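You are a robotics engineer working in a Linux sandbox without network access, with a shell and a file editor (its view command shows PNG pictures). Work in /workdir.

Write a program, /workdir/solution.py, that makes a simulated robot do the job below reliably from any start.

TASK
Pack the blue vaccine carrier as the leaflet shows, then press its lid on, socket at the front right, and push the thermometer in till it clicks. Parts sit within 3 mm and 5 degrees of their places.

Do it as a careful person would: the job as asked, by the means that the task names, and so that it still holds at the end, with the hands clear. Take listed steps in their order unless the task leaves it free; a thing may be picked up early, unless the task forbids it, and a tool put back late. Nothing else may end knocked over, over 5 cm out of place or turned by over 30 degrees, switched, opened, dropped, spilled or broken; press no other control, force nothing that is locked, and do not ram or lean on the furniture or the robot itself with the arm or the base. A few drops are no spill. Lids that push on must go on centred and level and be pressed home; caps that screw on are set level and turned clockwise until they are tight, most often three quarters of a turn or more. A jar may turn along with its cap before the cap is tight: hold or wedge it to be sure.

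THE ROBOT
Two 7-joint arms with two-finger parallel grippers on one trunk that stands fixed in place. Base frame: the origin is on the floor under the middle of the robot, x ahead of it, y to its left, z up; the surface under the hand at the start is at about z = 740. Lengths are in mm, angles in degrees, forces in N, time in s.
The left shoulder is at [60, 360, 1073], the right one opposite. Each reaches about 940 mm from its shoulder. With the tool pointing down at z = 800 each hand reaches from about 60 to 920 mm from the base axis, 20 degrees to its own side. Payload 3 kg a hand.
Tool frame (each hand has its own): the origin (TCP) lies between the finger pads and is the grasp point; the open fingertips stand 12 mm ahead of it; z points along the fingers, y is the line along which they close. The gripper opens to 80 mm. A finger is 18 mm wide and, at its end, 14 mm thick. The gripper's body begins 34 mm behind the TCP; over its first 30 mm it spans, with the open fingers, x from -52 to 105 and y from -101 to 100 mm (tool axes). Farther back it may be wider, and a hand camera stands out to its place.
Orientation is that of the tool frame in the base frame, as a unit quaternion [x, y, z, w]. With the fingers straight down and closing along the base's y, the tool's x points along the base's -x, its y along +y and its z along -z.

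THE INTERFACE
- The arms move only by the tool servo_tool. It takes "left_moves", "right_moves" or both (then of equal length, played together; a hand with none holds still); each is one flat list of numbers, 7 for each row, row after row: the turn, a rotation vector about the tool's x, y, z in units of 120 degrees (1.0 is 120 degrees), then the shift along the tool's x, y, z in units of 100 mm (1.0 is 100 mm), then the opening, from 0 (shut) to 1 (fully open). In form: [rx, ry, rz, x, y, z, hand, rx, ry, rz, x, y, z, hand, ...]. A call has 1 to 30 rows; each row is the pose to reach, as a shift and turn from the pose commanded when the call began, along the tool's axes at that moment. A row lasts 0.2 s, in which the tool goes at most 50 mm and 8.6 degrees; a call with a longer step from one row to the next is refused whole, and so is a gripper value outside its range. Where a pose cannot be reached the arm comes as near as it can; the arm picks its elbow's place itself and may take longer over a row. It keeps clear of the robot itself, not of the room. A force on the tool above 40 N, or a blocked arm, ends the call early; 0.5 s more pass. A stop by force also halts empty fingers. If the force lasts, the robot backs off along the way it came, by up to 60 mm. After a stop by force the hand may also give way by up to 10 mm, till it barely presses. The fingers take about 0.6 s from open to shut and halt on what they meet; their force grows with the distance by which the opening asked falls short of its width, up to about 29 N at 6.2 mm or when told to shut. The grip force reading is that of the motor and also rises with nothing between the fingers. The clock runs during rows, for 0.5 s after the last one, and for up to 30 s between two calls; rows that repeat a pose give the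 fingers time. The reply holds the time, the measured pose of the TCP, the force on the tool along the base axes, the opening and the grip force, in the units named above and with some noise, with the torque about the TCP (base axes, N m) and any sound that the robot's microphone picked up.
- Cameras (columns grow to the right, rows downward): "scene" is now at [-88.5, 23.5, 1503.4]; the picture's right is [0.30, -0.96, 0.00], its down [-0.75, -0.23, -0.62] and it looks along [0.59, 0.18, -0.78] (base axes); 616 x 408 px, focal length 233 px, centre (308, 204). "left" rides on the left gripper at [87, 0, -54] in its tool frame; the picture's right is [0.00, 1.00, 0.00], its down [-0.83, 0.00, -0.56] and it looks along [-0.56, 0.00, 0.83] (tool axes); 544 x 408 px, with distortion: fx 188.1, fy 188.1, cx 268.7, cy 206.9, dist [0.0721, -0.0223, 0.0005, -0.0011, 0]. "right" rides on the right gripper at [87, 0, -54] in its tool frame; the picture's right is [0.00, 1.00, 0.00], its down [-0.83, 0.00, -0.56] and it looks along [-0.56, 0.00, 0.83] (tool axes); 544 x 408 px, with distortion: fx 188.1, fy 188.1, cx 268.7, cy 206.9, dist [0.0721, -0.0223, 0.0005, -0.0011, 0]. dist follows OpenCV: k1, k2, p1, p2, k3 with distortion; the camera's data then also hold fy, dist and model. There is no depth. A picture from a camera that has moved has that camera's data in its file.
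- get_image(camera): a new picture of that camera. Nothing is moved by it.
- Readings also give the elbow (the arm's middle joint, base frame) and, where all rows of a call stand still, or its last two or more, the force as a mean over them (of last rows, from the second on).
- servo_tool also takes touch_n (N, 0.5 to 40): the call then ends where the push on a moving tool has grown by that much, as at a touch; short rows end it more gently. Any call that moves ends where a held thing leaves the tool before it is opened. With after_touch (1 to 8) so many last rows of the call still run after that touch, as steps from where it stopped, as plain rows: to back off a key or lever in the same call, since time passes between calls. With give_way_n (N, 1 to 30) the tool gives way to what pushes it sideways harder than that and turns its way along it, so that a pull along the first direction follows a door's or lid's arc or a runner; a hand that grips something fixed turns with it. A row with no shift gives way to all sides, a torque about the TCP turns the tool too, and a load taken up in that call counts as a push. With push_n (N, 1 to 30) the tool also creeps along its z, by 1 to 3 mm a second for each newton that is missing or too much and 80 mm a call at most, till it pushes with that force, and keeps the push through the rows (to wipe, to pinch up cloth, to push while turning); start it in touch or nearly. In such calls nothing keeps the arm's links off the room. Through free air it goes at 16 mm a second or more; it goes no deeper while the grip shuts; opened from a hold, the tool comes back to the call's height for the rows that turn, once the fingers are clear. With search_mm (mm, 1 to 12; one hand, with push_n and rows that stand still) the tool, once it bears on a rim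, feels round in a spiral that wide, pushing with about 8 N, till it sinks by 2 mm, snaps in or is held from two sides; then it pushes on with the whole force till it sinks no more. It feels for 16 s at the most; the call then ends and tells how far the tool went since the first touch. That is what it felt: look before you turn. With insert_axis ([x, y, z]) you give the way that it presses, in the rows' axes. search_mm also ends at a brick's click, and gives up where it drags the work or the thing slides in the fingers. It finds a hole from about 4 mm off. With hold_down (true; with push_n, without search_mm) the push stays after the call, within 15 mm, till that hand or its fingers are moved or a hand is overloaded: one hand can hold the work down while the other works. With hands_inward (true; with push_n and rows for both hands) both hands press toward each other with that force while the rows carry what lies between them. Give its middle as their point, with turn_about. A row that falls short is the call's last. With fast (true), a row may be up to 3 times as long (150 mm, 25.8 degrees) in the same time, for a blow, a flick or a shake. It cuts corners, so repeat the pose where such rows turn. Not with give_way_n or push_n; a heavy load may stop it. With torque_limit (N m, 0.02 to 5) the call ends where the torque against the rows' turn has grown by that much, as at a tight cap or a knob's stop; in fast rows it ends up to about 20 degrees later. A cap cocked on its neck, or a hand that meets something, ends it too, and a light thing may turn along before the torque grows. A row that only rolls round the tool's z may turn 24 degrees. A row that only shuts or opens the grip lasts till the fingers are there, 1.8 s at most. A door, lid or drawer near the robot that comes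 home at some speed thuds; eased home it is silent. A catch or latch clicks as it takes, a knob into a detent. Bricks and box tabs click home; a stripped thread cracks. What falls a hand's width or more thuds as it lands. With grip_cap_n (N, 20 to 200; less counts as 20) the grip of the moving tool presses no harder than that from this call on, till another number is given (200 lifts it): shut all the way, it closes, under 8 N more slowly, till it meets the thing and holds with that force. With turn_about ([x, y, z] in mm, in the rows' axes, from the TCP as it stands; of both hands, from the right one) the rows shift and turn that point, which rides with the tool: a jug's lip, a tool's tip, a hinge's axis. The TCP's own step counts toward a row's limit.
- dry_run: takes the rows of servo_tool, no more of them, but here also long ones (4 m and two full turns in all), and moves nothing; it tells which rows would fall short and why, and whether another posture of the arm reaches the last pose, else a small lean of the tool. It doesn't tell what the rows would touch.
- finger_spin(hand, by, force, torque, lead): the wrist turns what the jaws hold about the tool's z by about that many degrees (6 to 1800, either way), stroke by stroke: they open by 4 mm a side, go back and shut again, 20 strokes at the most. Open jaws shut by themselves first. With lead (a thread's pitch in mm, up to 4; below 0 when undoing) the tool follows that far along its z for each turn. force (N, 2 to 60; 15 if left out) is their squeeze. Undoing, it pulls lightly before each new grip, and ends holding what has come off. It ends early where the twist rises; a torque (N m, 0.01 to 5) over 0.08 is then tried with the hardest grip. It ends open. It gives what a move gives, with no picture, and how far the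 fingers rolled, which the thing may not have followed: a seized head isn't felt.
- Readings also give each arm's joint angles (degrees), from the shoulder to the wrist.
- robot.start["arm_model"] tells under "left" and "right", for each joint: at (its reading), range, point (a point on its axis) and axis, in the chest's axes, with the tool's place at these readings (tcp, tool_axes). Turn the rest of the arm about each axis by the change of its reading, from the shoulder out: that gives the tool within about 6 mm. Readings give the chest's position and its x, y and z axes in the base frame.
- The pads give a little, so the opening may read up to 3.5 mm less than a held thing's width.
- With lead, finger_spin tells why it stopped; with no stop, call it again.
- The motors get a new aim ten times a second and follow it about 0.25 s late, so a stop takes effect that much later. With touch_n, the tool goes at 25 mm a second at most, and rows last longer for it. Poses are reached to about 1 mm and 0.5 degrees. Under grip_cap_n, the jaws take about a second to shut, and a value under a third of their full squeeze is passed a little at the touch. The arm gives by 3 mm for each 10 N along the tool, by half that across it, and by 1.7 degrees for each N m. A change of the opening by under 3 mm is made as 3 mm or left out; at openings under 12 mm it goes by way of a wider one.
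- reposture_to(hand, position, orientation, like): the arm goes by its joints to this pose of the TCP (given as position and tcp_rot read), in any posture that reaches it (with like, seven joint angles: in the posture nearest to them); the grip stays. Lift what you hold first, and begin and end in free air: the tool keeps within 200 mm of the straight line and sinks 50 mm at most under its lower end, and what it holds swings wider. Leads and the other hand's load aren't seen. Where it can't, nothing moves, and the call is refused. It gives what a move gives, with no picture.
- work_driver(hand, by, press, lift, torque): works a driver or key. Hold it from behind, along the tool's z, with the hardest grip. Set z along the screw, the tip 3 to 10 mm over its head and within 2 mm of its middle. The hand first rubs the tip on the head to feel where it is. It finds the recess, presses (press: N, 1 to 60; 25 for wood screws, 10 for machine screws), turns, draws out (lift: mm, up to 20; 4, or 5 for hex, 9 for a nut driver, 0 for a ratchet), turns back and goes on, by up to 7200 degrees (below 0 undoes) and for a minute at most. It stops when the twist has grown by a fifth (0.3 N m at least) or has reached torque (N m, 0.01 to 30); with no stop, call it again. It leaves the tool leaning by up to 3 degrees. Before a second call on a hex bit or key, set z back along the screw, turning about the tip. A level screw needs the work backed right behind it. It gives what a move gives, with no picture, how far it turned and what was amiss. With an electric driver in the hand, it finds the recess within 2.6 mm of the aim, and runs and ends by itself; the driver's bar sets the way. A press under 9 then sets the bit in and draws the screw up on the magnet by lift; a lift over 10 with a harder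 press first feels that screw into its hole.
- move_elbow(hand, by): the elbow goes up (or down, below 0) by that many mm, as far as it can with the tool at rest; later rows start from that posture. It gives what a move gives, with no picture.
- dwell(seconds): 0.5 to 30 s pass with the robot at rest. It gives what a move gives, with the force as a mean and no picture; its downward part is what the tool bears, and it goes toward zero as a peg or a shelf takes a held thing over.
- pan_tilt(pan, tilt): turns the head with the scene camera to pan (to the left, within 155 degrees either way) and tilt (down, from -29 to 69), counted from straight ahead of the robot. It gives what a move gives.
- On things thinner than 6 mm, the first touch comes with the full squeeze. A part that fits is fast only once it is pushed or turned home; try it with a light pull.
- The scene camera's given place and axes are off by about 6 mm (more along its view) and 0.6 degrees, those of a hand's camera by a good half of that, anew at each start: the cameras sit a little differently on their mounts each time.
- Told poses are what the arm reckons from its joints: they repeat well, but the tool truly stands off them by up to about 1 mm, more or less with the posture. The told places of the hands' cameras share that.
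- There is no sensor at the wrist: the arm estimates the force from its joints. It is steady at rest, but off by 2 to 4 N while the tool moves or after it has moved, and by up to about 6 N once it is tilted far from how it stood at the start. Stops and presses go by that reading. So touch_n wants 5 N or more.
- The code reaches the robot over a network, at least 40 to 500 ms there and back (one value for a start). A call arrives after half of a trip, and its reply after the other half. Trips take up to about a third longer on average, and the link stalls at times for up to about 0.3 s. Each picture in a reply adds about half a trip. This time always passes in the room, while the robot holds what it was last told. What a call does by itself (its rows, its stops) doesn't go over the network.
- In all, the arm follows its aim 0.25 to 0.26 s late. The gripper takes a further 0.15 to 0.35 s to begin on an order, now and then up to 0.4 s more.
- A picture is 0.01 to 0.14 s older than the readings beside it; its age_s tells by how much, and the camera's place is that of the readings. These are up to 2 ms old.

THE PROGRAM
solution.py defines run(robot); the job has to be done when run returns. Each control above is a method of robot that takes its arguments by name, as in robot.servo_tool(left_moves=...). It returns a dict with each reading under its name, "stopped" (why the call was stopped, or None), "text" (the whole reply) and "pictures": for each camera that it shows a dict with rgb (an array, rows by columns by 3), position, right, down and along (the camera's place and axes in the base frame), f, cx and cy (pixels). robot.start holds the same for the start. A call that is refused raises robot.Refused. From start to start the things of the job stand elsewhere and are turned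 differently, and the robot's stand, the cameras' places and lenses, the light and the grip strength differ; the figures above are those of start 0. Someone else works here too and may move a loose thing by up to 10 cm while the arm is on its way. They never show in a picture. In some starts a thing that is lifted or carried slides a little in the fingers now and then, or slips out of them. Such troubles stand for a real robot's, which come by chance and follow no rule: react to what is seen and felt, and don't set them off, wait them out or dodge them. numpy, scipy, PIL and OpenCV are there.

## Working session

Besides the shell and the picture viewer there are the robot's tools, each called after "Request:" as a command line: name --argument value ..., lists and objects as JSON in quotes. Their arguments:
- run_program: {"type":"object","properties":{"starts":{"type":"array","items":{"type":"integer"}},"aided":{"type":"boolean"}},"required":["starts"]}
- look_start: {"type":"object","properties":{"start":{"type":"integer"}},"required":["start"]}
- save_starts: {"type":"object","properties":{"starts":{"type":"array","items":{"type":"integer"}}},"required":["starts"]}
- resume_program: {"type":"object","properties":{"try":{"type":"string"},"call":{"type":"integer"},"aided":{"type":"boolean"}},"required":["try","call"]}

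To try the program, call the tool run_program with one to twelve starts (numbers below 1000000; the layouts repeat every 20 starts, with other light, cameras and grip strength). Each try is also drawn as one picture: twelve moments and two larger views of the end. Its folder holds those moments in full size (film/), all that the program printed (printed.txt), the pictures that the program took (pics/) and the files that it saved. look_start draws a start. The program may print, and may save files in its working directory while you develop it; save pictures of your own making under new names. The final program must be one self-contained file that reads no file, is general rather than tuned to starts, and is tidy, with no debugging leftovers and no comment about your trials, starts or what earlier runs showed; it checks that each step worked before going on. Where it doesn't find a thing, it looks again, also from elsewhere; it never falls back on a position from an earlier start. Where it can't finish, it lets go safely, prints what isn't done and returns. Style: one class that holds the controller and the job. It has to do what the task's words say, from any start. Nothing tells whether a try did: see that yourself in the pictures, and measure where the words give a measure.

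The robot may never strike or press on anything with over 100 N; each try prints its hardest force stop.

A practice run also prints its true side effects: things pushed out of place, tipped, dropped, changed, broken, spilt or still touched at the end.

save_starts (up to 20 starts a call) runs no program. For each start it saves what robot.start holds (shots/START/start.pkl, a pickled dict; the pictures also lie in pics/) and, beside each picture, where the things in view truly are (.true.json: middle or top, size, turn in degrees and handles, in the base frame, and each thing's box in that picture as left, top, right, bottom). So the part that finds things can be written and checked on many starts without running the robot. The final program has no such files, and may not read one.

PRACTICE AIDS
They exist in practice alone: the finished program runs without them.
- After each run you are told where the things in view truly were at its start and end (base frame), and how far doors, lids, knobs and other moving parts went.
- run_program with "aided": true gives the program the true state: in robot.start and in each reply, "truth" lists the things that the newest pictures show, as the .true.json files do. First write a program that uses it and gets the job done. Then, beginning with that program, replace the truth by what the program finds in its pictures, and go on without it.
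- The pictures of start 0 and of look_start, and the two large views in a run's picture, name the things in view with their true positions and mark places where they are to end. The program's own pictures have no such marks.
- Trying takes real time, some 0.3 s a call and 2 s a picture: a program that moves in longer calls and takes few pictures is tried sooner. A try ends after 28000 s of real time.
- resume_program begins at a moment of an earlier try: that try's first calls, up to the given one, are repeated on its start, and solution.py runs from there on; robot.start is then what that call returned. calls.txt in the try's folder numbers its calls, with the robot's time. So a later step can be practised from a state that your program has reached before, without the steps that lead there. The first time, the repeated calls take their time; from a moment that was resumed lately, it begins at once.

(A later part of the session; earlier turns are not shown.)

Request:
run_program --starts '[6,7,8,9,10,11,12,13]' --aided true

```text
start 6: the program ran to its end; ended at 1132 s after 648 calls; force stops 0; side effects: none; picture: runs/010_start6/film.png
truly, at the start (base frame, mm): insulated carrier middle [499.0, 83.0, 808.0], turned -89.0 degrees; ice pack middle [342.0, 479.0, 787.0], turned -95.0 degrees; ice pack middle [330.0, 340.0, 787.0], turned -95.0 degrees; ice pack middle [420.0, 284.0, 787.0], turned -5.0 degrees; ice pack middle [547.0, 273.0, 787.0], turned -5.0 degrees; vial rack middle [378.0, -113.0, 785.0], turned -94.0 degrees; vaccine vial middle [414.0, -226.0, 771.0], turned -94.0 degrees; vaccine vial middle [496.0, -308.0, 771.0], turned -175.0 degrees; vaccine vial middle [373.0, -187.0, 771.0], turned -111.0 degrees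; vaccine vial middle [386.0, -271.0, 771.0], turned -137.0 degrees; foam pad middle [532.0, -160.0, 760.0], turned -94.0 degrees; carrier lid middle [505.0, 426.0, 776.0], turned -95.0 degrees; dial thermometer middle [569.0, -286.0, 758.0], turned 117.0 degrees; vaccine carrier leaflet middle [865.0, 215.0, 873.0], turned -94.0 degrees; vial tray middle [466.0, -205.0, 750.0], turned -94.0 degrees
truly, at the end (base frame, mm): insulated carrier middle [499.0, 83.0, 808.0], turned -89.0 degrees; ice pack middle [331.0, 341.0, 787.0], turned -95.0 degrees; ice pack middle [501.0, 18.0, 803.0], turned 2.0 degrees; ice pack middle [500.0, 147.0, 803.0], turned 1.0 degrees; vial rack middle [378.0, -113.0, 785.0], turned -94.0 degrees; vaccine vial middle [414.0, -226.0, 771.0], turned -94.0 degrees; vaccine vial middle [496.0, -308.0, 771.0], turned -175.0 degrees; vaccine vial middle [373.0, -187.0, 771.0], turned -111.0 degrees; vaccine vial middle [386.0, -271.0, 771.0], turned -137.0 degrees; foam pad middle [532.0, -160.0, 760.0], turned -94.0 degrees; carrier lid middle [505.0, 426.0, 776.0], turned -95.0 degrees; dial thermometer middle [569.0, -286.0, 758.0], turned 117.0 degrees; ice pack tray middle [457.0, 394.0, 746.0], turned -95.0 degrees; vial tray middle [466.0, -205.0, 750.0], turned -94.0 degrees
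Not done: ice pack, ice pack, vial rack, vial, vial, vial, vial, foam pad, lid, thermometer
clock 1131.6 pictures 206 cpu 113

start 7: the program ran to its end; ended at 511 s after 305 calls; force stops 0; side effects: none; picture: runs/010_start7/film.png
truly, at the start (base frame, mm): insulated carrier middle [632.0, 190.0, 808.0], turned -90.0 degrees; ice pack middle [471.0, 595.0, 787.0], turned -87.0 degrees; ice pack middle [479.0, 455.0, 787.0], turned -87.0 degrees; ice pack middle [576.0, 413.0, 787.0], turned 3.0 degrees; ice pack middle [703.0, 420.0, 787.0], turned 3.0 degrees; vial rack middle [521.0, -29.0, 785.0], turned 176.0 degrees; vaccine vial middle [579.0, -162.0, 771.0], turned -149.0 degrees; vaccine vial middle [464.0, -162.0, 771.0], turned 63.0 degrees; vaccine vial middle [516.0, -127.0, 771.0], turned -17.0 degrees; vaccine vial middle [501.0, -219.0, 771.0], turned 157.0 degrees; foam pad middle [683.0, -44.0, 760.0], turned -87.0 degrees; carrier lid middle [640.0, 566.0, 776.0], turned -87.0 degrees; dial thermometer middle [673.0, -173.0, 758.0], turned 15.0 degrees; ice pack tray middle [597.0, 527.0, 746.0], turned -87.0 degrees; vial tray middle [608.0, -90.0, 750.0], turned -90.0 degrees
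truly, at the end (base frame, mm): insulated carrier middle [632.0, 190.0, 808.0], turned -90.0 degrees; carrier lid middle [632.0, 190.0, 897.0], turned -90.0 degrees; dial thermometer middle [572.0, 130.0, 915.0], turned 2.0 degrees; ice pack tray middle [597.0, 527.0, 746.0], turned -87.0 degrees
The carrier is packed and shut.
clock 510.8 pictures 70 cpu 18

start 8: the program ran to its end; ended at 546 s after 337 calls; force stops 2, the hardest at 48 N; side effects: none; picture: runs/010_start8/film.png
truly, at the start (base frame, mm): insulated carrier middle [461.0, 48.0, 808.0], turned -85.0 degrees; ice pack middle [337.0, 425.0, 787.0], turned -89.0 degrees; ice pack middle [339.0, 285.0, 787.0], turned -89.0 degrees; ice pack middle [433.0, 238.0, 787.0], turned 1.0 degrees; ice pack middle [561.0, 240.0, 787.0], turned 1.0 degrees; vial rack middle [367.0, -150.0, 785.0], turned -94.0 degrees; vaccine vial middle [480.0, -353.0, 771.0], turned 59.0 degrees; vaccine vial middle [380.0, -328.0, 771.0], turned 24.0 degrees; vaccine vial middle [426.0, -310.0, 771.0], turned 166.0 degrees; vaccine vial middle [388.0, -234.0, 771.0], turned 63.0 degrees; foam pad middle [521.0, -197.0, 760.0], turned -94.0 degrees; carrier lid middle [505.0, 388.0, 776.0], turned -89.0 degrees; dial thermometer middle [532.0, -354.0, 760.0], turned -94.0 degrees; vial tray middle [455.0, -242.0, 750.0], turned -94.0 degrees
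truly, at the end (base frame, mm): insulated carrier middle [461.0, 48.0, 808.0], turned -85.0 degrees; carrier lid middle [461.0, 48.0, 897.0], turned -85.0 degrees; dial thermometer middle [406.0, -16.0, 915.0], turned -90.0 degrees; ice pack tray middle [460.0, 352.0, 746.0], turned -89.0 degrees; vial tray middle [455.0, -242.0, 750.0], turned -94.0 degrees
The carrier is packed and shut.
clock 546.3 pictures 79 cpu 21

start 9: the program ran to its end; ended at 618 s after 318 calls; force stops 0; side effects: none; picture: runs/010_start9/film.png
truly, at the start (base frame, mm): insulated carrier middle [607.0, 219.0, 808.0], turned -89.0 degrees; ice pack middle [486.0, 591.0, 787.0], turned -86.0 degrees; ice pack middle [485.0, 440.0, 787.0], turned 107.0 degrees; ice pack middle [593.0, 411.0, 787.0], turned 4.0 degrees; ice pack middle [721.0, 420.0, 787.0], turned 4.0 degrees; vial rack middle [550.0, -7.0, 785.0], turned -96.0 degrees; vaccine vial middle [638.0, -159.0, 771.0], turned 24.0 degrees; vaccine vial middle [574.0, -167.0, 771.0], turned -102.0 degrees; vaccine vial middle [569.0, -100.0, 771.0], turned -22.0 degrees; vaccine vial middle [513.0, -126.0, 771.0], turned -129.0 degrees; foam pad middle [703.0, -58.0, 760.0], turned -96.0 degrees; carrier lid middle [655.0, 565.0, 776.0], turned -86.0 degrees; dial thermometer middle [684.0, -195.0, 758.0], turned -94.0 degrees; vial tray middle [636.0, -101.0, 750.0], turned -96.0 degrees; ice pack tray middle [613.0, 525.0, 746.0], turned -86.0 degrees
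truly, at the end (base frame, mm): insulated carrier middle [607.0, 218.0, 808.0], turned -89.0 degrees; carrier lid middle [607.0, 218.0, 897.0], turned -89.0 degrees; dial thermometer middle [548.0, 157.0, 915.0], turned -97.0 degrees; ice pack tray middle [613.0, 525.0, 746.0], turned -86.0 degrees
The carrier is packed and shut.
clock 617.6 pictures 76 cpu 23

start 10: the program ran to its end; ended at 708 s after 353 calls; force stops 0; side effects: none; picture: runs/010_start10/film.png
truly, at the start (base frame, mm): insulated carrier middle [601.0, 161.0, 808.0], turned -90.0 degrees; ice pack middle [449.0, 510.0, 787.0], turned -88.0 degrees; ice pack middle [455.0, 370.0, 787.0], turned -88.0 degrees; ice pack middle [551.0, 326.0, 787.0], turned 2.0 degrees; ice pack middle [679.0, 331.0, 787.0], turned 2.0 degrees; vial rack middle [457.0, -54.0, 785.0], turned -84.0 degrees; vaccine vial middle [451.0, -256.0, 771.0], turned -149.0 degrees; vaccine vial middle [554.0, -227.0, 771.0], turned -89.0 degrees; vaccine vial middle [597.0, -219.0, 771.0], turned -4.0 degrees; vaccine vial middle [455.0, -163.0, 771.0], turned 123.0 degrees; foam pad middle [625.0, -108.0, 760.0], turned 8.0 degrees; carrier lid middle [618.0, 478.0, 776.0], turned -88.0 degrees; dial thermometer middle [656.0, -224.0, 760.0], turned -84.0 degrees; vial tray middle [561.0, -129.0, 750.0], turned -84.0 degrees; ice pack tray middle [574.0, 440.0, 746.0], turned -88.0 degrees
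truly, at the end (base frame, mm): insulated carrier middle [601.0, 161.0, 808.0], turned -90.0 degrees; carrier lid middle [601.0, 161.0, 897.0], turned -90.0 degrees; dial thermometer middle [540.0, 101.0, 915.0], turned -84.0 degrees; ice pack tray middle [574.0, 440.0, 746.0], turned -88.0 degrees
The carrier is packed and shut.
clock 707.8 pictures 83 cpu 23

start 11: the program ran to its end; ended at 571 s after 283 calls; force stops 0; side effects: none; picture: runs/010_start11/film.png
truly, at the start (base frame, mm): insulated carrier middle [484.0, 140.0, 808.0], turned -90.0 degrees; ice pack middle [327.0, 569.0, 787.0], turned 81.0 degrees; ice pack middle [281.0, 434.0, 787.0], turned -105.0 degrees; ice pack middle [359.0, 363.0, 787.0], turned -15.0 degrees; ice pack middle [482.0, 330.0, 787.0], turned -15.0 degrees; vial rack middle [313.0, -55.0, 785.0], turned -90.0 degrees; vaccine vial middle [349.0, -155.0, 771.0], turned -81.0 degrees; vaccine vial middle [408.0, -198.0, 771.0], turned -3.0 degrees; vaccine vial middle [550.0, -237.0, 771.0], turned 78.0 degrees; vaccine vial middle [266.0, -133.0, 771.0], turned 29.0 degrees; foam pad middle [470.0, -90.0, 760.0], turned -90.0 degrees; carrier lid middle [468.0, 488.0, 776.0], turned -105.0 degrees; dial thermometer middle [502.0, -212.0, 758.0], turned -90.0 degrees; vial tray middle [408.0, -140.0, 750.0], turned -90.0 degrees; ice pack tray middle [415.0, 465.0, 746.0], turned -105.0 degrees; vaccine carrier leaflet middle [783.0, 182.0, 873.0], turned -100.0 degrees
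truly, at the end (base frame, mm): insulated carrier middle [484.0, 140.0, 808.0], turned -90.0 degrees; carrier lid middle [484.0, 140.0, 897.0], turned -90.0 degrees; dial thermometer middle [425.0, 79.0, 915.0], turned -107.0 degrees; ice pack tray middle [415.0, 465.0, 746.0], turned -105.0 degrees
The carrier is packed and shut.
clock 571.0 pictures 70 cpu 19

start 12: the program ran to its end; ended at 516 s after 303 calls; force stops 0; side effects: none; picture: runs/010_start12/film.png
truly, at the start (base frame, mm): insulated carrier middle [591.0, 60.0, 808.0], turned -90.0 degrees; ice pack middle [376.0, 422.0, 787.0], turned -81.0 degrees; ice pack middle [398.0, 284.0, 787.0], turned -81.0 degrees; ice pack middle [499.0, 252.0, 787.0], turned 9.0 degrees; ice pack middle [625.0, 272.0, 787.0], turned 9.0 degrees; vial rack middle [400.0, -157.0, 785.0], turned 97.0 degrees; vaccine vial middle [400.0, -249.0, 771.0], turned -179.0 degrees; vaccine vial middle [430.0, -335.0, 771.0], turned -7.0 degrees; vaccine vial middle [537.0, -341.0, 771.0], turned 68.0 degrees; vaccine vial middle [486.0, -314.0, 771.0], turned -99.0 degrees; foam pad middle [568.0, -191.0, 760.0], turned -90.0 degrees; carrier lid middle [547.0, 411.0, 776.0], turned -81.0 degrees; dial thermometer middle [590.0, -346.0, 760.0], turned -90.0 degrees; vaccine carrier leaflet middle [903.0, 111.0, 873.0], turned -108.0 degrees; vial tray middle [506.0, -241.0, 750.0], turned -90.0 degrees
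truly, at the end (base frame, mm): insulated carrier middle [591.0, 60.0, 808.0], turned -90.0 degrees; carrier lid middle [591.0, 60.0, 897.0], turned -90.0 degrees; dial thermometer middle [532.0, 0.0, 915.0], turned -92.0 degrees; ice pack tray middle [508.0, 368.0, 746.0], turned -81.0 degrees; vial tray middle [506.0, -241.0, 750.0], turned -90.0 degrees
The carrier is packed and shut.
clock 515.6 pictures 75 cpu 20

start 13: the program ran to its end; ended at 462 s after 282 calls; force stops 0; side effects: su link tipped; su link was pushed out of place; picture: runs/010_start13/film.png
truly, at the start (base frame, mm): insulated carrier middle [466.0, 134.0, 808.0], turned -93.0 degrees; ice pack middle [351.0, 516.0, 787.0], turned -92.0 degrees; ice pack middle [346.0, 376.0, 787.0], turned -92.0 degrees; ice pack middle [438.0, 325.0, 787.0], turned -2.0 degrees; ice pack middle [566.0, 321.0, 787.0], turned -2.0 degrees; vial rack middle [369.0, -101.0, 785.0], turned -94.0 degrees; vaccine vial middle [325.0, -267.0, 771.0], turned 126.0 degrees; vaccine vial middle [372.0, -220.0, 771.0], turned -78.0 degrees; vaccine vial middle [313.0, -212.0, 771.0], turned -55.0 degrees; vaccine vial middle [472.0, -285.0, 771.0], turned -46.0 degrees; foam pad middle [523.0, -147.0, 760.0], turned -94.0 degrees; carrier lid middle [516.0, 471.0, 776.0], turned -92.0 degrees; dial thermometer middle [534.0, -304.0, 760.0], turned -94.0 degrees; vial tray middle [457.0, -193.0, 750.0], turned -94.0 degrees; vaccine carrier leaflet middle [880.0, 35.0, 873.0], turned -96.0 degrees
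truly, at the end (base frame, mm): insulated carrier middle [466.0, 134.0, 808.0], turned -93.0 degrees; ice pack middle [531.0, 130.0, 803.0], turned -93.0 degrees; ice pack middle [401.0, 139.0, 803.0], turned -93.0 degrees; ice pack middle [463.0, 68.0, 803.0], turned -3.0 degrees; ice pack middle [470.0, 199.0, 803.0], turned -4.0 degrees; vial rack middle [466.0, 134.0, 801.0], turned -94.0 degrees; vaccine vial middle [459.0, -252.0, 56.0], turned 25.0 degrees; vaccine vial middle [490.0, 107.0, 792.0], turned -79.0 degrees; vaccine vial middle [439.0, 110.0, 792.0], turned -60.0 degrees; vaccine vial middle [493.0, 159.0, 792.0], turned -51.0 degrees; foam pad middle [523.0, -147.0, 760.0], turned -94.0 degrees; carrier lid middle [516.0, 471.0, 776.0], turned -92.0 degrees; dial thermometer middle [534.0, -304.0, 760.0], turned -94.0 degrees; ice pack tray middle [470.0, 437.0, 746.0], turned -92.0 degrees; vial tray middle [457.0, -193.0, 750.0], turned -94.0 degrees
Not done: vial, foam pad, lid, thermometer
clock 461.5 pictures 81 cpu 20
```

```bash
cd /workdir; grep -v settle runs/010_start6/log.txt | cut -c1-190 | sed -n 1,75p
```

```text
[4] p1 carrier? 0.79 [497.6  79.7]
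[18] p6 calibrated left 0.74 [ 2.1  3.1 -1.4] [0.1 0.  0.1]
[38] p11 calibrated right 0.79 [2.8 2.  2.5] [-0.2 -0.2  0.2]
[49] p13 search lid [(([506., 426.]), 0, 0.76), (([503., 388.]), 0, 0.36), (([510., 476.]), 0, 0.35)]
[49] p13 search pack [(([420., 283.]), 0, 0.79), (([548., 272.]), 0, 0.77), (([342., 479.]), 0, 0.75), (([330., 339.]), 0, 0.72), (([749., 316.]), 0, 0.28), (([564., 497.]), 0, 0.28)]
[49] p13 plan pack left 0.96 0.5 True [548.2 272.3 743.6]
[57] p14 above pack 0.74 err[ 0.3 -0.2 -0.4] yaw -0.1 tilt 0/0
[60] p15 close pack 0.47 err[ 0.2 -0.3  0. ] yaw -0.0 tilt 0/0 [ 0.7  0.1 -0.1]
[62] p15 gripped 19.5
[66] p16 held pack 0.5 err[ 0.3 -0.5  0.7] yaw -0.3 tilt 1/0 [ 0.3 -0.  -0.1] [0.1 0.5 0. ]
[66] p16 follow carrier 0.77 [ 1.  -0.3  0.1]
   [76] EVENT None stopped in row 10 (left hand): the held thing left the tool; the commanded pose is now the measured one [498.1, 147.5, 858.1]
[76] p16 lowered 14.44 stopped in row 10 (left hand): the held thing left the tool;
[76] p16 let go False stopped in row 10 (left hand): the held thing left the tool;
[86] p18 search pack [(([342., 479.]), 0, 0.79), (([420., 284.]), 0, 0.76), (([330., 339.]), 0, 0.75), (([524., 338.]), 0, 0.25), (([530., 425.]), 0, 0.24), (([726., 323.]), 0, 0.24)]
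[92] p20 search pack [(([342., 479.]), 0, 0.75), (([331., 339.]), 0, 0.7), (([420., 284.]), 0, 0.63), (([518., 425.]), 0, 0.35), (([730., 123.]), 0, 0.32), (([515., 379.]), 0, 0.3)]
[100] p22 search pack [(([509., 372.]), 0, 0.35), (([526., 149.]), 0, 0.34), (([534., 372.]), 0, 0.33), (([505., 280.]), 0, 0.3), (([513., 396.]), 0, 0.3), (([517., 419.]), 0, 0.3)]
[118] p24 search pack [(([ 404., -172.]), 0, 0.26), (([ 405., -130.]), 0, 0.25), (([ 357., -112.]), 0, 0.25), (([680.,  48.]), 0, 0.22), (([ 385., -200.]), 0, 0.22), (([ 354., -198.]), 0, 0.
[125] p26 search pack [(([ 389., -268.]), 0, 0.25), (([ 382., -230.]), 0, 0.25), (([362.,  12.]), 0, 0.21), (([ 297., -179.]), 0, 0.21), (([574., -59.]), 0, 0.21), (([356., -31.]), 0, 0.21)]
[132] p28 search pack [(([524., 159.]), 0, 0.33), (([510., 257.]), 0, 0.29), (([379., -93.]), 0, 0.29), (([511., 289.]), 0, 0.27), (([355.,  72.]), 0, 0.25), (([ 341., -128.]), 0, 0.25)]
[142] p28 plan pack left 0.96 0.5 True [420.4 283.6 743.5]
[145] p29 above pack 0.74 err[-0.3 -0.4 -0.4] yaw 0.1 tilt 0/0
[148] p30 close pack 0.56 err[-0.1 -0.3  0. ] yaw 0.1 tilt 0/0 [ 0.6 -0.5  0.2]
[150] p30 gripped 19.5
[154] p31 held pack 0.51 err[ 0.  -0.6  0.4] yaw -0.6 tilt 1/0 [ 0.1  0.1 -0.1] [-0.1  0.3  0.2]
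[154] p31 follow carrier 0.73 [-0.1 -0.2 -0. ]
[158] p31 met 86.01 stopped in row 12 (left hand): the force on the tool changed
[160] p32 held pack 0.51 err[-0.  -0.5  0.1] yaw -0.4 tilt 0/0 [ 0.3 -0.4  0. ] [0.3 0.3 0.3]
[160] p32 follow carrier 0.75 [ 0.   0.1 -0. ]
[165] p32 met 86.03 stopped in row 12 (left hand): the force on the tool changed
[167] p33 held pack 0.53 err[-0.1 -0.4 -0.3] yaw -0.4 tilt 0/0 [ 0.4 -0.3 -0.2] [ 0.2  0.2 -0.5]
[167] p33 follow carrier 0.73 [0.1 0.4 0. ]
[171] p33 met 86.15 stopped in row 12 (left hand): the force on the tool changed
[175] p34 held pack 0.5 err[-0.2 -0.1  0.2] yaw 0.4 tilt 0/0 [ 0.2  0.3 -0.1] [-0.2  0.  -0.2]
[185] p34 lowered 0.39 None
[185] p34 let go True None
[195] p36 search pack [(([420., 284.]), 0, 0.8), (([342., 479.]), 0, 0.75), (([330., 339.]), 0, 0.7), (([518., 410.]), 0, 0.31), (([519., 435.]), 0, 0.31), (([577., 426.]), 0, 0.28)]
[201] p38 search pack [(([420., 284.]), 0, 0.76), (([342., 479.]), 0, 0.72), (([579., 327.]), 0, 0.39), (([581., 366.]), 0, 0.33), (([529., 448.]), 0, 0.3), (([391., 523.]), 0, 0.29)]
[208] p40 search pack [(([330., 339.]), 0, 0.8), (([419., 283.]), 0, 0.64), (([506., 144.]), 0, 0.32), (([393., -82.]), 0, 0.27), (([530., 355.]), 0, 0.24), (([347., -19.]), 0, 0.23)]
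[219] p42 search pack [(([ 426., -166.]), 0, 0.3), (([ 338., -121.]), 0, 0.26), (([ 357., -173.]), 0, 0.25), (([399., -50.]), 0, 0.24), (([591., -18.]), 0, 0.23), (([ 411., -194.]), 0, 0.19)
[226] p44 search pack [(([ 363., -147.]), 0, 0.32), (([ 395., -119.]), 0, 0.25), (([ 412., -163.]), 0, 0.23), (([ 355., -117.]), 0, 0.22), (([551., -55.]), 0, 0.22), (([ 319., -118.]), 0, 0.
[232] p46 search pack [(([419., 284.]), 0, 0.61), (([382., 154.]), 0, 0.34), (([ 360., -147.]), 0, 0.29), (([ 392., -100.]), 0, 0.25), (([528., 290.]), 0, 0.24), (([371., 136.]), 0, 0.23)]
[241] p46 plan pack left 0.96 0.5 True [419.6 283.9 744.7]
[244] p47 above pack 0.76 err[-0.3 -0.   0.6] yaw -0.3 tilt 0/0
[247] p48 close pack 0.54 err[-0.3 -0.4  0. ] yaw -0.3 tilt 0/0 [-0.2  0.3  0.7]
[249] p48 gripped 19.5
   [250] EVENT None stopped in row 4 (left hand): the held thing left the tool; the commanded pose is now the measured one [419.6, 284.1, 898.3]
[250] p48 not taken stopped in row 4 (left hand): the held thing left the tool; 
[260] p50 search pack [(([342., 479.]), 0, 0.78), (([420., 284.]), 0, 0.78), (([330., 339.]), 0, 0.75), (([540., 499.]), 0, 0.27), (([516., 440.]), 0, 0.26), (([746., 343.]), 0, 0.25)]
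[267] p52 search pack [(([343., 479.]), 0, 0.69), (([331., 339.]), 0, 0.65), (([420., 284.]), 0, 0.65), (([517., 356.]), 0, 0.4), (([523., 430.]), 0, 0.37), (([519., 392.]), 0, 0.33)]
[273] p54 search pack [(([330., 339.]), 0, 0.8), (([420., 283.]), 0, 0.63), (([523., 143.]), 0, 0.41), (([517., 298.]), 0, 0.32), (([ 357., -113.]), 0, 0.27), (([344., -83.]), 0, 0.26)]
[284] p56 search pack [(([ 347., -149.]), 0, 0.42), (([ 348., -117.]), 0, 0.31), (([ 351., -180.]), 0, 0.3), (([409., -35.]), 0, 0.25), (([570., -71.]), 0, 0.23), (([ 398., -110.]), 0, 0.22)
[289] p56 plan pack left 0.14 0.5 True [ 346.5 -149.4  743.1]
[294] p57 above pack 0.22 err[-155.2 -290.1  -16.9] yaw 85.3 tilt 0/0
[294] p57 not taken None
[303] p59 search pack [(([420., 283.]), 0, 0.78), (([342., 479.]), 0, 0.75), (([330., 339.]), 0, 0.73), (([723., 323.]), 0, 0.3), (([524., 338.]), 0, 0.24), (([532., 426.]), 0, 0.23)]
[309] p61 search pack [(([342., 479.]), 0, 0.73), (([331., 339.]), 0, 0.7), (([420., 284.]), 0, 0.65), (([518., 429.]), 0, 0.34), (([731., 122.]), 0, 0.32), (([515., 381.]), 0, 0.31)]
[316] p63 search pack [(([527., 149.]), 0, 0.38), (([509., 371.]), 0, 0.3), (([513., 395.]), 0, 0.29), (([518., 419.]), 0, 0.27), (([457., 325.]), 0, 0.26), (([503., 278.]), 0, 0.26)]
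[335] p65 search pack [(([ 357., -111.]), 0, 0.25), (([ 403., -170.]), 0, 0.25), (([ 398., -146.]), 0, 0.23), (([ 398., -115.]), 0, 0.23), (([ 339., -166.]), 0, 0.2), (([680.,  48.]), 0, 0.2
[342] p67 search pack [(([ 389., -267.]), 0, 0.25), (([ 382., -229.]), 0, 0.25), (([ 324., -233.]), 0, 0.24), (([ 298., -183.]), 0, 0.22), (([ 300., -155.]), 0, 0.22), (([363.,  12.]), 0, 0.
[347] p69 search pack [(([510., 257.]), 0, 0.34), (([368., -96.]), 0, 0.26), (([526., 159.]), 0, 0.26), (([ 340., -127.]), 0, 0.25), (([364., 143.]), 0, 0.24), (([ 324., -163.]), 0, 0.23)]
[358] p69 plan pack left 0.96 0.5 True [420.4 283.2 743.3]
[360] p70 above pack 0.76 err[-0.1 -0.9 -0.7] yaw -0.3 tilt 0/0
[364] p71 close pack 0.51 err[-0.1 -0.5  0. ] yaw -0.4 tilt 0/0 [ 0.7  0.5 -0.4]
[365] p71 gripped 19.5
[371] p72 held pack 0.47 err[-0.3  0.1  0.5] yaw -0.6 tilt 1/0 [ 0.5 -1.  -0.5] [0.5 0.  0.2]
[371] p72 follow carrier 0.81 [-0.1 -0.  -0. ]
[381] p72 lowered 0.36 None
[381] p72 let go True None
[386] p73 follow carrier 0.81 [-0.1 -0.1  0. ]
[386] p73 check pack 0.49 err[-0.2  0.7 -0.8] yaw -0.2 tilt 0/0 [ 1.1 -0.3 -0.3] [-0.  -0.   0.8]
[386] p73 plan pack left 1.26 2.69 True [342.5 479.3 744. ]
[392] p74 above pack 0.73 err[0.9 0.4 0.1] yaw -0.0 tilt 0/0
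[395] p75 close pack 0.37 err[1.2 0.2 0. ] yaw 0.1 tilt 0/0 [-0.8  0.1 -0. ]
[397] p75 gripped 19.5
```

```bash
cd /workdir && grep -v -e settle -e follow runs/010_start13/log.txt | cut -c1-190 | awk '/plan vial/{f=1} f' | head -60
```

```text
[255] p40 plan vial right 5.43 21.5 True [ 371.3 -219.3  744.6]
[260] p41 above vial 0.59 err[-0.4 -0.1  0.5] yaw 0.0 tilt 0/0
[263] p42 close vial 0.65 err[ 0.4 -0.2  0. ] yaw 0.0 tilt 0/0 [-0.4 -0.6  0.4]
[265] p42 gripped 20.0
[270] p43 held vial 0.03 err[1.1 0.1 2.7] yaw 0.0 tilt 0/0 [0. 0. 0.] [-0. -0. -0.]
[270] p43 cups rack 0.7 err[-0.6  0.3 -0.5] yaw 0.1 tilt 0/0 [ 0.4  0.8 -0.2]
[278] p44 held vial 0.34 err[0.  0.6 2.5] yaw 0.0 tilt 1/0 [ 0.6 -0.3  0.2] [0.1 0.1 0. ]
[278] p44 cups rack 0.54 err[-0.3  0.5 -0.5] yaw -0.1 tilt 0/0 [0.3 0.2 0. ]
[279] p44 let go True None
[279] p44 RELEASE tool [ 0.1 -0.2  0. ] z 809.0 tilt 0 tcp z 843.7 yaw -3
[284] p45 check vial 0.73 err[-0.4  0.1 -0.5] yaw 0.0 tilt 0/0 [ 0.4  0.1 -0. ] [-0. -0. -0.]
[284] p45 plan vial right 5.43 21.5 True [ 471.6 -284.   744.2]
[289] p46 above vial 0.6 err[0.4 0.4 0.1] yaw 0.0 tilt 0/0
[292] p47 close vial 0.64 err[0.9 0.3 0. ] yaw 0.0 tilt 0/0 [-0.2  0.  -0.2]
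[294] p47 gripped 19.8
[300] p48 held vial 0.6 err[ 0.7  0.6 -0.2] yaw 0.0 tilt 1/1 [-0.1  0.3 -0.1] [-0.2 -0.1 -0. ]
[300] p48 cups rack 0.56 err[-1.   1.1 -0.5] yaw 0.3 tilt 0/0 [0.3 0.5 0. ]
[311] p49 held vial 0.61 err[ 0.3  0.9 -0.4] yaw 0.0 tilt 0/0 [ 0.1  0.1 -0.1] [-0.1  0.1 -0. ]
[311] p49 cups rack 0.64 err[-0.7  0.6 -0.5] yaw 0.3 tilt 0/0 [ 0.4 -0.5  0. ]
[311] p49 let go True None
[311] p49 RELEASE tool [ 0.6 -0.3  0. ] z 814.0 tilt 0 tcp z 844.1 yaw -4
[316] p50 check vial 0.73 err[ 0.1  0.2 -0.4] yaw 0.0 tilt 0/0 [0.6 0.4 0. ] [-0.  0.  0.]
[321] p50 plan vial left 9.18 21.5 True [ 324.6 -266.   743.6]
[328] p51 above vial 0.56 err[-0.1 -0.9 -0.4] yaw 0.0 tilt 0/0
[331] p52 close vial 0.64 err[-0.2 -0.8  0. ] yaw 0.0 tilt 0/0 [ 0.4 -0.2  0.3]
[333] p52 gripped 20.0
   [334] EVENT thud stopped in row 7 (left hand): the held thing left the tool; the commanded pose is now the measured one [324.0, -268.1, 942.8]
[334] p52 not taken stopped in row 7 (left hand): the held thing left the tool; 
   [336] EVENT thud, thud, thud  [323.9, -268.1, 942.7]
[348] p54 search vial [(([ 313., -211.]), 0, 0.62), (([748., -90.]), 0, 0.15), (([437., -25.]), 0, 0.1), (([390., -22.]), 0, 0.09)]
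[354] p56 search vial [(([ 312., -212.]), 0, 0.67), (([536., -10.]), 0, 0.12), (([324., 106.]), 0, 0.11), (([357.,  17.]), 0, 0.1)]
[359] p58 search vial [(([ 312., -212.]), 0, 0.68), (([347., 237.]), 0, 0.13), (([404., 296.]), 0, 0.12), (([575., -13.]), 0, 0.06)]
[369] p60 search vial [(([560., 406.]), 0, 0.0), (([565., 526.]), 0, 0.0), (([502., 431.]), 0, 0.0), (([570., 467.]), 0, 0.0)]
[374] p62 search vial [(([571., 579.]), 0, 0.09), (([406., 527.]), 0, 0.09), (([556., 414.]), 0, 0.0), (([561., 534.]), 0, 0.0)]
[379] p64 search vial [(([485., 242.]), 0, 0.03), (([449., 242.]), 0, 0.01), (([538., 396.]), 0, 0.0), (([537., 242.]), 0, 0.0)]
[379] p64 plan vial left 9.17 21.5 True [ 311.7 -212.1  743.2]
[384] p65 above vial 0.6 err[ 0.  -0.7 -0.8] yaw 0.0 tilt 0/0
[388] p66 close vial 0.62 err[-0.  -0.8  0. ] yaw 0.0 tilt 0/0 [ 0.9  0.5 -0.8]
[389] p66 gripped 19.8
[395] p67 held vial 0.71 err[-0.3 -1.5 -0.6] yaw 0.0 tilt 0/1 [-0.2  0.3 -0.2] [-0.2 -0.  -0. ]
[395] p67 cups rack 0.57 err[-0.3  0.2 -0.5] yaw 0.0 tilt 0/0 [ 0.1  0.4 -0.1]
[403] p68 held vial 0.63 err[-0.  -1.7 -0.6] yaw 0.0 tilt 1/1 [ 0.  -0.  -0.1] [-0.  -0.1  0. ]
[403] p68 cups rack 0.48 err[-0.2 -0.3 -0.5] yaw 0.2 tilt 0/0 [ 0.1 -0.4  0. ]
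[407] p68 let go True None
[407] p68 RELEASE tool [ 1.2 -0.4  0. ] z 813.0 tilt 1 tcp z 843.0 yaw -94
[412] p69 check vial 0.75 err[-0.4 -0.5 -0.5] yaw 0.0 tilt 0/0 [ 0.2  0.  -0. ] [-0. -0.  0.]
[425] p71 search vial [(([774., -66.]), 0, 0.31), (([566.,  11.]), 0, 0.17), (([743., -97.]), 0, 0.15)]
[430] p73 search vial [(([754., -93.]), 0, 0.2), (([ 531., -292.]), 0, 0.16), (([567.,   5.]), 0, 0.15)]
[435] p75 search vial [(([363., 195.]), 0, 0.31), (([356.,  78.]), 0, 0.25), (([314., 131.]), 0, 0.17)]
[445] p77 search vial [(([557., 401.]), 0, 0.0), (([561., 520.]), 0, 0.0), (([498., 426.]), 0, 0.0)]
[450] p79 search vial [(([562., 578.]), 0, 0.14), (([537., 365.]), 0, 0.11), (([448., 368.]), 0, 0.11)]
[456] p81 search vial [(([496., 414.]), 0, 0.0), (([552., 387.]), 0, 0.0), (([556., 448.]), 0, 0.0)]
```

```bash
cd /workdir && for d in runs/00[89]_* runs/010_*; do grep -B1 EVENT $d/log.txt | grep -v -e '^--' | sed -e 's/; the commanded pose is now the measured one//' -e 's/stopped in row/row/' | awk -v d=${d#runs/} '/EVENT/{ if ($0 !~ /snap/) print d, substr(prev,1,32), "|", $0} {prev=$0}' | cut -c1-200; done; grep -h "left the tool" runs/007_*/printed.txt | head -20
```

```text
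009_start11 [145] p23 above pack 0.73 err[-0 |    [149] EVENT None row 7 (left hand): the force on the tool passed its limit at 40 N (the readings are from after the stop); the commanded pose is now t
009_start11 [647] p83 held foam 0.44 err[ 2. |    [660] EVENT None row 11 (right hand): the force on the tool passed its limit at 40 N (the readings are from after the stop); the commanded pose is now
009_start8 [277] p47 gripped 20.0 |    [278] EVENT None row 6 (right hand): the held thing left the tool [480.7, -352.5, 923.8]
009_start8 [364] p62 follow carrier 0.67 [- |    [369] EVENT None row 12 (right hand): the force on the tool passed its limit at 40 N (the readings are from after the stop); the commanded pose is now 
009_start8 [687] p110 follow carrier 0.7 [- |    [691] EVENT None row 13 (right hand): the force on the tool passed its limit at 40 N (the readings are from after the stop); the commanded pose is now 
010_start12 [155] p27 gripped 19.4 |    [156] EVENT None row 4 (left hand): the held thing left the tool [497.9, 251.9, 904.3]
010_start13 [121] p23 gripped 19.6 |    [122] EVENT None row 4 (left hand): the held thing left the tool [437.7, 324.8, 897.7]
010_start13 [333] p52 gripped 20.0 |    [334] EVENT thud row 7 (left hand): the held thing left the tool [324.0, -268.1, 942.8]
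010_start13 [334] p52 not taken row 7 (left  |    [336] EVENT thud, thud, thud  [323.9, -268.1, 942.7]
010_start6 [73] p16 settle [ 0.   0.4 -0. ] |    [76] EVENT None row 10 (left hand): the held thing left the tool [498.1, 147.5, 858.1]
010_start6 [249] p48 gripped 19.5 |    [250] EVENT None row 4 (left hand): the held thing left the tool [419.6, 284.1, 898.3]
010_start8 [162] p28 gripped 19.6 |    [164] EVENT None row 5 (right hand): the held thing left the tool [339.0, 285.6, 930.6]
010_start8 [170] p28 reposture refused |    [173] EVENT None row 6 (left hand): the force on the tool passed its limit at 48 N (the readings are from after the stop) (hand on the other arm); the comma
010_start8    [173] EVENT None row 6 (left  |    [176] EVENT None row 14 (left hand): the force on the tool passed its limit at 41 N (the readings are from after the stop) (hand on the other arm); the
010_start8 [444] p66 follow carrier 0.85 [  |    [447] EVENT None row 11 (left hand): the arm was blocked (forearm on something outside) [500.3, 344.4, 984.8]
[268] lifted right [ 641.9 -183.5  785.3] w 17.8 F [-0.1, 0.3, 0.5] j [ 21  36  -4 113   5  31   9] stopped in row 1 (right hand): the held thing left the tool; the commanded pose is now the measured one []
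LOST stopped in row 1 (right hand): the held thing left the tool; the commanded pose is now the measured one None
[288] lifted right [ 641.2 -183.3  790.1] w 13.9 F [1.5, 1.5, -0.9] j [ 22  35  -5 114   6  31   8] stopped in row 2 (right hand): the held thing left the tool; the commanded pose is now the measured one []
LOST stopped in row 2 (right hand): the held thing left the tool; the commanded pose is now the measured one None
[308] lifted right [ 642.1 -182.6  779.5] w 28.1 F [-1.8, -0.7, -1.9] j [ 24  37  -6 113   8  30   7] stopped in row 1 (right hand): the held thing left the tool; the commanded pose is now the measured one []
LOST stopped in row 1 (right hand): the held thing left the tool; the commanded pose is now the measured one None
```

```bash
cd /workdir && for s in 7 8 9 10 11 12; do echo "== $s"; grep -E "foam|met|let go False|not taken|pressed|touched|not reach" runs/010_start$s/log.txt | grep -v -e search -e above -e close| cut -c1-150; done | head -120
```

```text
== 7
[346] p50 not reachable left
[392] p55 plan foam right 1.98 0 True [682.3 -45.3 745.5]
[406] p58 held foam 0.17 err[-0.2 -0.2  0.5] yaw -0.7 tilt 0/0 [0. 0. 0.] [-0.  0.  0.]
[418] p59 check foam 0.68 err[-0.7  0.1  0.3] yaw -0.7 tilt 0/0 [-0.2  0.7  0.3] [ 0.1  0.2 -0.7]
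[446] p63 touched 2.3 stopped in row 8 (left hand): the force on the tool changed  None
[450] p63 pressed 0.9 None snap [-9.0, 1.4, 26.9]
[496] p69 touched 7.88 stopped in row 7 (right hand): the force on the tool changed None
[501] p69 pressed -4.12 stopped in row 15 (right hand): it sank and bears again, or  snap [-4.7, 0.9, 0.2]
== 8
[164] p28 not taken stopped in row 5 (right hand): the held thing left the tool;
[192] p30 not reachable left
[400] p61 not reachable right
[400] p61 not reachable right
[400] p61 not reachable right
[400] p61 plan foam right 0.9 0 True [ 521.2 -197.5  744.4]
[417] p64 held foam 0.44 err[-0.2  0.4 -0. ] yaw -0.5 tilt 0/0 [0.2 0.  0.2] [0.  0.1 0. ]
[432] p65 check foam 0.68 err[ 0.7  0.7 -0.4] yaw 0.3 tilt 0/0 [-0.6  0.9 -0.3] [ 0.2 -0.2  0.9]
   [447] EVENT None stopped in row 11 (left hand): the arm was blocked (forearm on something outside); the commanded pose is now the measured one [500
[447] p66 not taken stopped in row 11 (left hand): the arm was blocked (forearm 
[486] p72 touched 2.32 stopped in row 9 (left hand): the force on the tool changed  None
[490] p72 pressed 1.22 None snap [-8.7, 10.4, 28.2]
[529] p78 touched 7.38 stopped in row 7 (right hand): the force on the tool changed None
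[537] p78 pressed -3.02 stopped in row 15 (right hand): it sank and bears again, or  snap [2.5, -0.9, -1.3]
== 9
[384] p50 not reachable left
[445] p55 plan foam right 2.23 0 True [702.5 -59.6 745.3]
[462] p58 held foam 0.18 err[ 0.8 -0.7  0.2] yaw 0.3 tilt 1/0 [0. 0. 0.] [-0. -0. -0.]
[476] p59 check foam 0.77 err[ 0.1 -0.7  0.2] yaw -0.5 tilt 0/0 [0.9 1.  0.2] [ 0.1  0.1 -0.7]
[513] p63 touched 1.47 stopped in row 9 (left hand): the force on the tool changed  None
[516] p63 pressed 0.27 None snap [-12.5, 4.5, 30.0]
[544] p67 not taken None
[561] p70 not taken None
[601] p75 touched 10.49 stopped in row 7 (right hand): the force on the tool changed None
[607] p75 pressed 0.29 stopped in row 15 (right hand): it sank and bears again, or  snap [0.0, -3.3, -0.5]
== 10
[193] p28 not taken None
[472] p60 plan foam right 0.85 0 True [ 623.4 -107.7  744.3]
[489] p63 held foam 0.36 err[-1.8 -0.4 -0.4] yaw -1.0 tilt 0/0 [ 0.2  0.  -0.2] [ 0.   0.1 -0. ]
[506] p64 held foam 0.28 err[-1.3  0.5  1.1] yaw -1.8 tilt 1/7 [-0.6  0.  -1.1] [-0.   0.4 -0. ]
[522] p65 held foam 0.12 err[-2.   0.2  1. ] yaw 0.0 tilt 0/11 [0. 0. 0.] [-0.  0.  0.]
[538] p66 held foam 0.14 err[-1.7 -0.1  0.5] yaw -0.1 tilt 0/11 [0. 0. 0.] [-0.  0.  0.]
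[562] p68 plan foam right 0.81 0 True [ 622.  -108.1  744.9]
[580] p71 held foam 0.38 err[-0.6  0.8 -0.2] yaw -0.6 tilt 0/0 [-0.1  0.   0. ] [ 0.  -0.2  0. ]
[600] p72 check foam 0.73 err[-0.8 -0.1 -0.1] yaw 0.7 tilt 0/0 [-0.4  0.1 -0. ] [ 0.1  0.1 -0.3]
[645] p76 touched 1.77 stopped in row 8 (left hand): the force on the tool changed  None
[649] p76 pressed 0.47 None snap [-5.0, 2.2, 25.2]
[692] p82 touched 9.45 stopped in row 8 (right hand): the force on the tool changed None
[697] p82 pressed -4.15 stopped in row 15 (right hand): it sank and bears again, or  snap [1.2, 0.7, -1.0]
== 11
[438] p55 plan foam right 0.06 0 True [470.  -91.1 744.6]
[454] p58 held foam 0.45 err[-0.5 -0.9  0.2] yaw -0.7 tilt 1/0 [1.  0.  0.1] [0.  0.4 0. ]
[468] p59 check foam 0.62 err[0.4 0.1 0. ] yaw 0.1 tilt 0/0 [-0.9 -1.1  0. ] [ 0.2  0.2 -0.3]
[503] p63 touched 2.37 stopped in row 8 (left hand): the force on the tool changed  None
[507] p63 pressed 0.97 None snap [-8.4, 4.0, 27.0]
[554] p69 touched 9.47 stopped in row 8 (right hand): the force on the tool changed None
[560] p69 pressed -1.33 stopped in row 15 (right hand): it sank and bears again, or  snap [-0.6, -1.2, 0.3]
== 12
[156] p27 not taken stopped in row 4 (left hand): the held thing left the tool; 
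[399] p60 plan foam right 0.06 0 True [ 568.2 -191.1  743.9]
[419] p63 held foam 0.27 err[ 0.5 -0.8  0.6] yaw 0.4 tilt 0/0 [-0.1 -0.  -0.4] [0.  0.2 0. ]
[431] p64 check foam 0.52 err[ 0.3  0.  -0.4] yaw 0.6 tilt 0/0 [-0.2  0.6 -0.4] [ 0.2  0.  -0. ]
[460] p68 touched 1.89 stopped in row 9 (left hand): the force on the tool changed  None
[464] p68 pressed 0.69 None snap [-14.1, 7.4, 28.2]
[503] p74 touched 8.93 stopped in row 8 (right hand): the force on the tool changed None
[506] p74 pressed -0.37 stopped in row 12 (right hand): it sank and bears again, or  snap [-0.9, -0.1, 1.5]
```

```bash
cd /workdir && grep -v -e settle -e follow runs/010_start8/log.txt | cut -c1-260 | awk -F'[][]' '$2>140 && $2<215 || $2>395 && $2<470' | cut -c1-230; echo; grep -v -e settle runs/010_start9/log.txt | awk -F'[][]' '$2>516' | cut -c1-200; echo;  grep -v -e settle runs/010_start10/log.txt | awk -F'[][]' '$2>180 && $2<215' | cut -c1-200; grep -c "reposture refused" runs/010*/log.txt
```

```text
[142] p25 lowered 0.29 None
[142] p25 let go True None
[147] p26 check pack 0.49 err[ 0.8 -1.4 -0.6] yaw -1.9 tilt 0/0 [ 0.1 -1.6 -0.2] [-0.1 -0.  -1.9]
[151] p26 plan pack right 3.29 0.5 True [339.9 284.9 744.2]
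[157] p27 above pack 0.7 err[0.3 0.7 0.4] yaw -1.0 tilt 0/0
[160] p28 close pack 0.48 err[0.7 0.6 0. ] yaw -0.6 tilt 0/0 [-0.3 -0.4  0.9]
[162] p28 gripped 19.6
   [164] EVENT None stopped in row 5 (right hand): the held thing left the tool; the commanded pose is now the measured one [339.0, 285.6, 930.6]
[164] p28 not taken stopped in row 5 (right hand): the held thing left the tool;
[168] p28 reposture refused
[170] p28 reposture refused
   [173] EVENT None stopped in row 6 (left hand): the force on the tool passed its limit at 48 N (the readings are from after the stop) (hand on the other arm); the comma [407.7, 440.4, 1047.3]
   [176] EVENT None stopped in row 14 (left hand): the force on the tool passed its limit at 41 N (the readings are from after the stop) (hand on the other arm); the comm [387.1, 379.0, 973.6]
[176] p30 search pack [(([341., 269.]), 0, 0.65), (([538., 389.]), 0, 0.28), (([541., 419.]), 0, 0.26)]
[180] p30 reposture refused
[192] p30 not reachable left
[192] p30 plan pack right 4.25 0.5 True [340.8 268.5 744.3]
[199] p31 above pack 0.72 err[0.1 0.1 0.2] yaw 0.1 tilt 0/0
[202] p32 close pack 0.69 err[ 0.4 -0.1  0. ] yaw 0.1 tilt 0/0 [-0.6 -0.5 -0.5]
[204] p32 gripped 19.6
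[209] p33 held pack 0.44 err[-0.2  0.3  1.3] yaw -0.7 tilt 0/0 [ 0.6 -0.3  5.5] [0.2 0.1 0.6]
[210] p34 held pack 0.44 err[0.6 0.5 0.7] yaw -0.8 tilt 1/0 [-0.4 -0.   0.4] [ 0.  -0.   0.1]
[400] p61 check vial 0.63 err[ 0.1  0.2 -0.6] yaw 0.0 tilt 0/0 [-0.3 -0.1 -0. ] [-0. -0. -0.]
[400] p61 not reachable right
[400] p61 not reachable right
[400] p61 not reachable right
[400] p61 plan foam right 0.9 0 True [ 521.2 -197.5  744.4]
[407] p62 above foam 0.76 err[ 0.  -0.5 -0.1] yaw -0.7 tilt 0/0
[410] p63 close foam 0.73 err[-0.3 -0.   0. ] yaw -0.7 tilt 0/0 [0.  0.3 0.1]
[412] p63 gripped 16.5
[417] p64 held foam 0.44 err[-0.2  0.4 -0. ] yaw -0.5 tilt 0/0 [0.2 0.  0.2] [0.  0.1 0. ]
[427] p64 lowered 0.06 None
[427] p64 let go True None
[432] p65 check foam 0.68 err[ 0.7  0.7 -0.4] yaw 0.3 tilt 0/0 [-0.6  0.9 -0.3] [ 0.2 -0.2  0.9]
[439] p65 plan lid left 0.77 0 True [504.8 388.2 745.1]
   [447] EVENT None stopped in row 11 (left hand): the arm was blocked (forearm on something outside); the commanded pose is now the measured one [500.3, 344.4, 984.8]
[447] p66 not taken stopped in row 11 (left hand): the arm was blocked (forearm 
[459] p68 search lid [(([505., 388.]), 0, 0.75), (([503., 429.]), 0, 0.33), (([505., 342.]), 0, 0.31)]
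[459] p68 plan lid left 0.77 0 True [504.6 388.2 745.5]
[468] p70 above lid 0.83 err[ 0.4 -0.2  0.1] yaw -0.2 tilt 0/0

[523] p64 follow lid 0.79 [ 0.2  0.  -0. ]
[535] p66 search dial [(([ 691., -186.]), 41, 0.49), (([ 729., -226.]), 0, 0.21), (([ 308., -281.]), 0, 0.2)]
[535] p66 plan dial right 2.02 0 True [ 691.  -185.7  747.4]
[544] p67 above dial 0.31 err[0.9 5.6 0.3] yaw 0.0 tilt 41/41
[544] p67 not taken None
[555] p69 search dial [(([ 676., -194.]), 0, 0.43), (([ 814., -371.]), 41, 0.24), (([ 367., -125.]), 0, 0.23)]
[555] p69 plan dial right 0.03 0 True [ 676.2 -193.8  745. ]
[561] p70 above dial 0.38 err[-6.3  0.7  1.3] yaw 0.0 tilt 0/41
[561] p70 not taken None
[570] p72 search dial [(([ 690., -202.]), 41, 0.47), (([353., -95.]), 41, 0.34), (([305., -86.]), 0, 0.26)]
[570] p72 plan dial right 1.24 0 True [ 690.  -202.3  747.9]
[582] p73 above dial 0.52 err[ 0.8 -0.1  0.6] yaw 0.0 tilt 41/41
[586] p74 close dial 0.45 err[1.  0.  1.5] yaw 0.0 tilt 41/41 [ 0.3 -0.7 -0.7]
[588] p74 gripped 44.5
[595] p75 held dial 0.48 err[ 0.9 -0.8  0.8] yaw 0.0 tilt 2/1 [-1.  -0.3  0.4] [ 0.4 -1.3 -0. ]
[595] p75 follow lid 0.38 [ 0.3 -0.4 -0.1]
[601] p75 touched 10.49 stopped in row 7 (right hand): the force on the tool changed None
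   [607] EVENT snap stopped in row 15 (right hand): it sank and bears again, or is held from two sides; the commanded pose is now the measured one [548.7, 156.0, 926.3]
[607] p75 pressed 0.29 stopped in row 15 (right hand): it sank and bears again, or  snap [0.0, -3.3, -0.5]
[607] p75 let go True stopped in row 15 (right hand): it sank and bears again, or 
[612] p76 follow lid 0.74 [ 0.2 -0.5  0.1]
[612] p76 check dial 0.84 err[ 0.4 -0.8 -0.5] yaw 0.0 tilt 0/1 [ 0.4  0.5 -0.4] [0.  0.1 0. ]

[186] p27 follow carrier 0.82 [-0.2  0.6 -0.1]
[186] p27 check pack 0.54 err[-0.8  1.5 -0.6] yaw -0.3 tilt 0/0 [ 1.6  1.3 -0. ] [ 0.1  0.1 -0.1]
[186] p27 plan pack left 1.54 0.5 True [632.8 425.4 747.8]
[193] p28 above pack 0.25 err[ 80.7 107.6   3.7] yaw 89.5 tilt 0/0
[193] p28 not taken None
[203] p30 search pack [(([551., 326.]), 0, 0.77), (([659., 403.]), 0, 0.33), (([654., 549.]), 0, 0.29)]
[203] p30 plan pack left 0.89 0.5 True [550.9 325.9 743.6]
[211] p31 above pack 0.66 err[-0.2 -0.5 -0.4] yaw 0.3 tilt 0/0
runs/010_start10/log.txt:0
runs/010_start11/log.txt:0
runs/010_start12/log.txt:0
runs/010_start13/log.txt:0
runs/010_start6/log.txt:0
runs/010_start7/log.txt:0
runs/010_start8/log.txt:3
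runs/010_start9/log.txt:0
```

```bash
cd /workdir && ls runs/010_start8 | grep -v pkl; sed -n 85,118p runs/010_start8/calls.txt | cut -c1-220
```

```text
calls.txt
film
film.png
log.txt
pics
printed.txt
solution.py
85 143.2 s servo_tool
86 144.8 s servo_tool
87 146.6 s servo_tool
88 146.6 s get_image
89 150.9 s servo_tool
90 151.0 s dry_run
91 157.1 s servo_tool
92 157.2 s get_image
93 158.4 s servo_tool
94 160.4 s servo_tool
95 160.4 s get_image
96 162.2 s servo_tool
97 163.8 s servo_tool
98 165.3 s servo_tool
99 167.0 s servo_tool
100 167.8 s servo_tool
101 169.1 s servo_tool
102 169.8 s servo_tool
103 172.7 s servo_tool
104 172.8 s get_image
105 176.5 s servo_tool
106 176.6 s get_image
107 180.3 s servo_tool
108 186.2 s servo_tool
109 187.9 s servo_tool
110 192.4 s reposture_to
111 192.5 s dry_run
112 192.5 s dry_run
113 198.7 s servo_tool
114 198.8 s get_image
115 200.0 s servo_tool
116 201.9 s servo_tool
117 202.0 s get_image
118 203.8 s servo_tool
```

```bash
cd /workdir && python3 -c "
import cv2,glob
fs=sorted(glob.glob('runs/010_start8/film/*')); print(fs)
im=cv2.imread('runs/010_start8/film.png'); print(im.shape)
"
```

```text
['runs/010_start8/film/00_0s.png', 'runs/010_start8/film/01_25s.png', 'runs/010_start8/film/02_51s.png', 'runs/010_start8/film/03_80s.png', 'runs/010_start8/film/04_104s.png', 'runs/010_start8/film/05_135s.png', 'runs/010_start8/film/06_169s.png', 'runs/010_start8/film/07_216s.png', 'runs/010_start8/film/08_275s.png', 'runs/010_start8/film/09_364s.png', 'runs/010_start8/film/10_457s.png', 'runs/010_start8/film/11_546s.png']
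(1000, 1280, 3)
```

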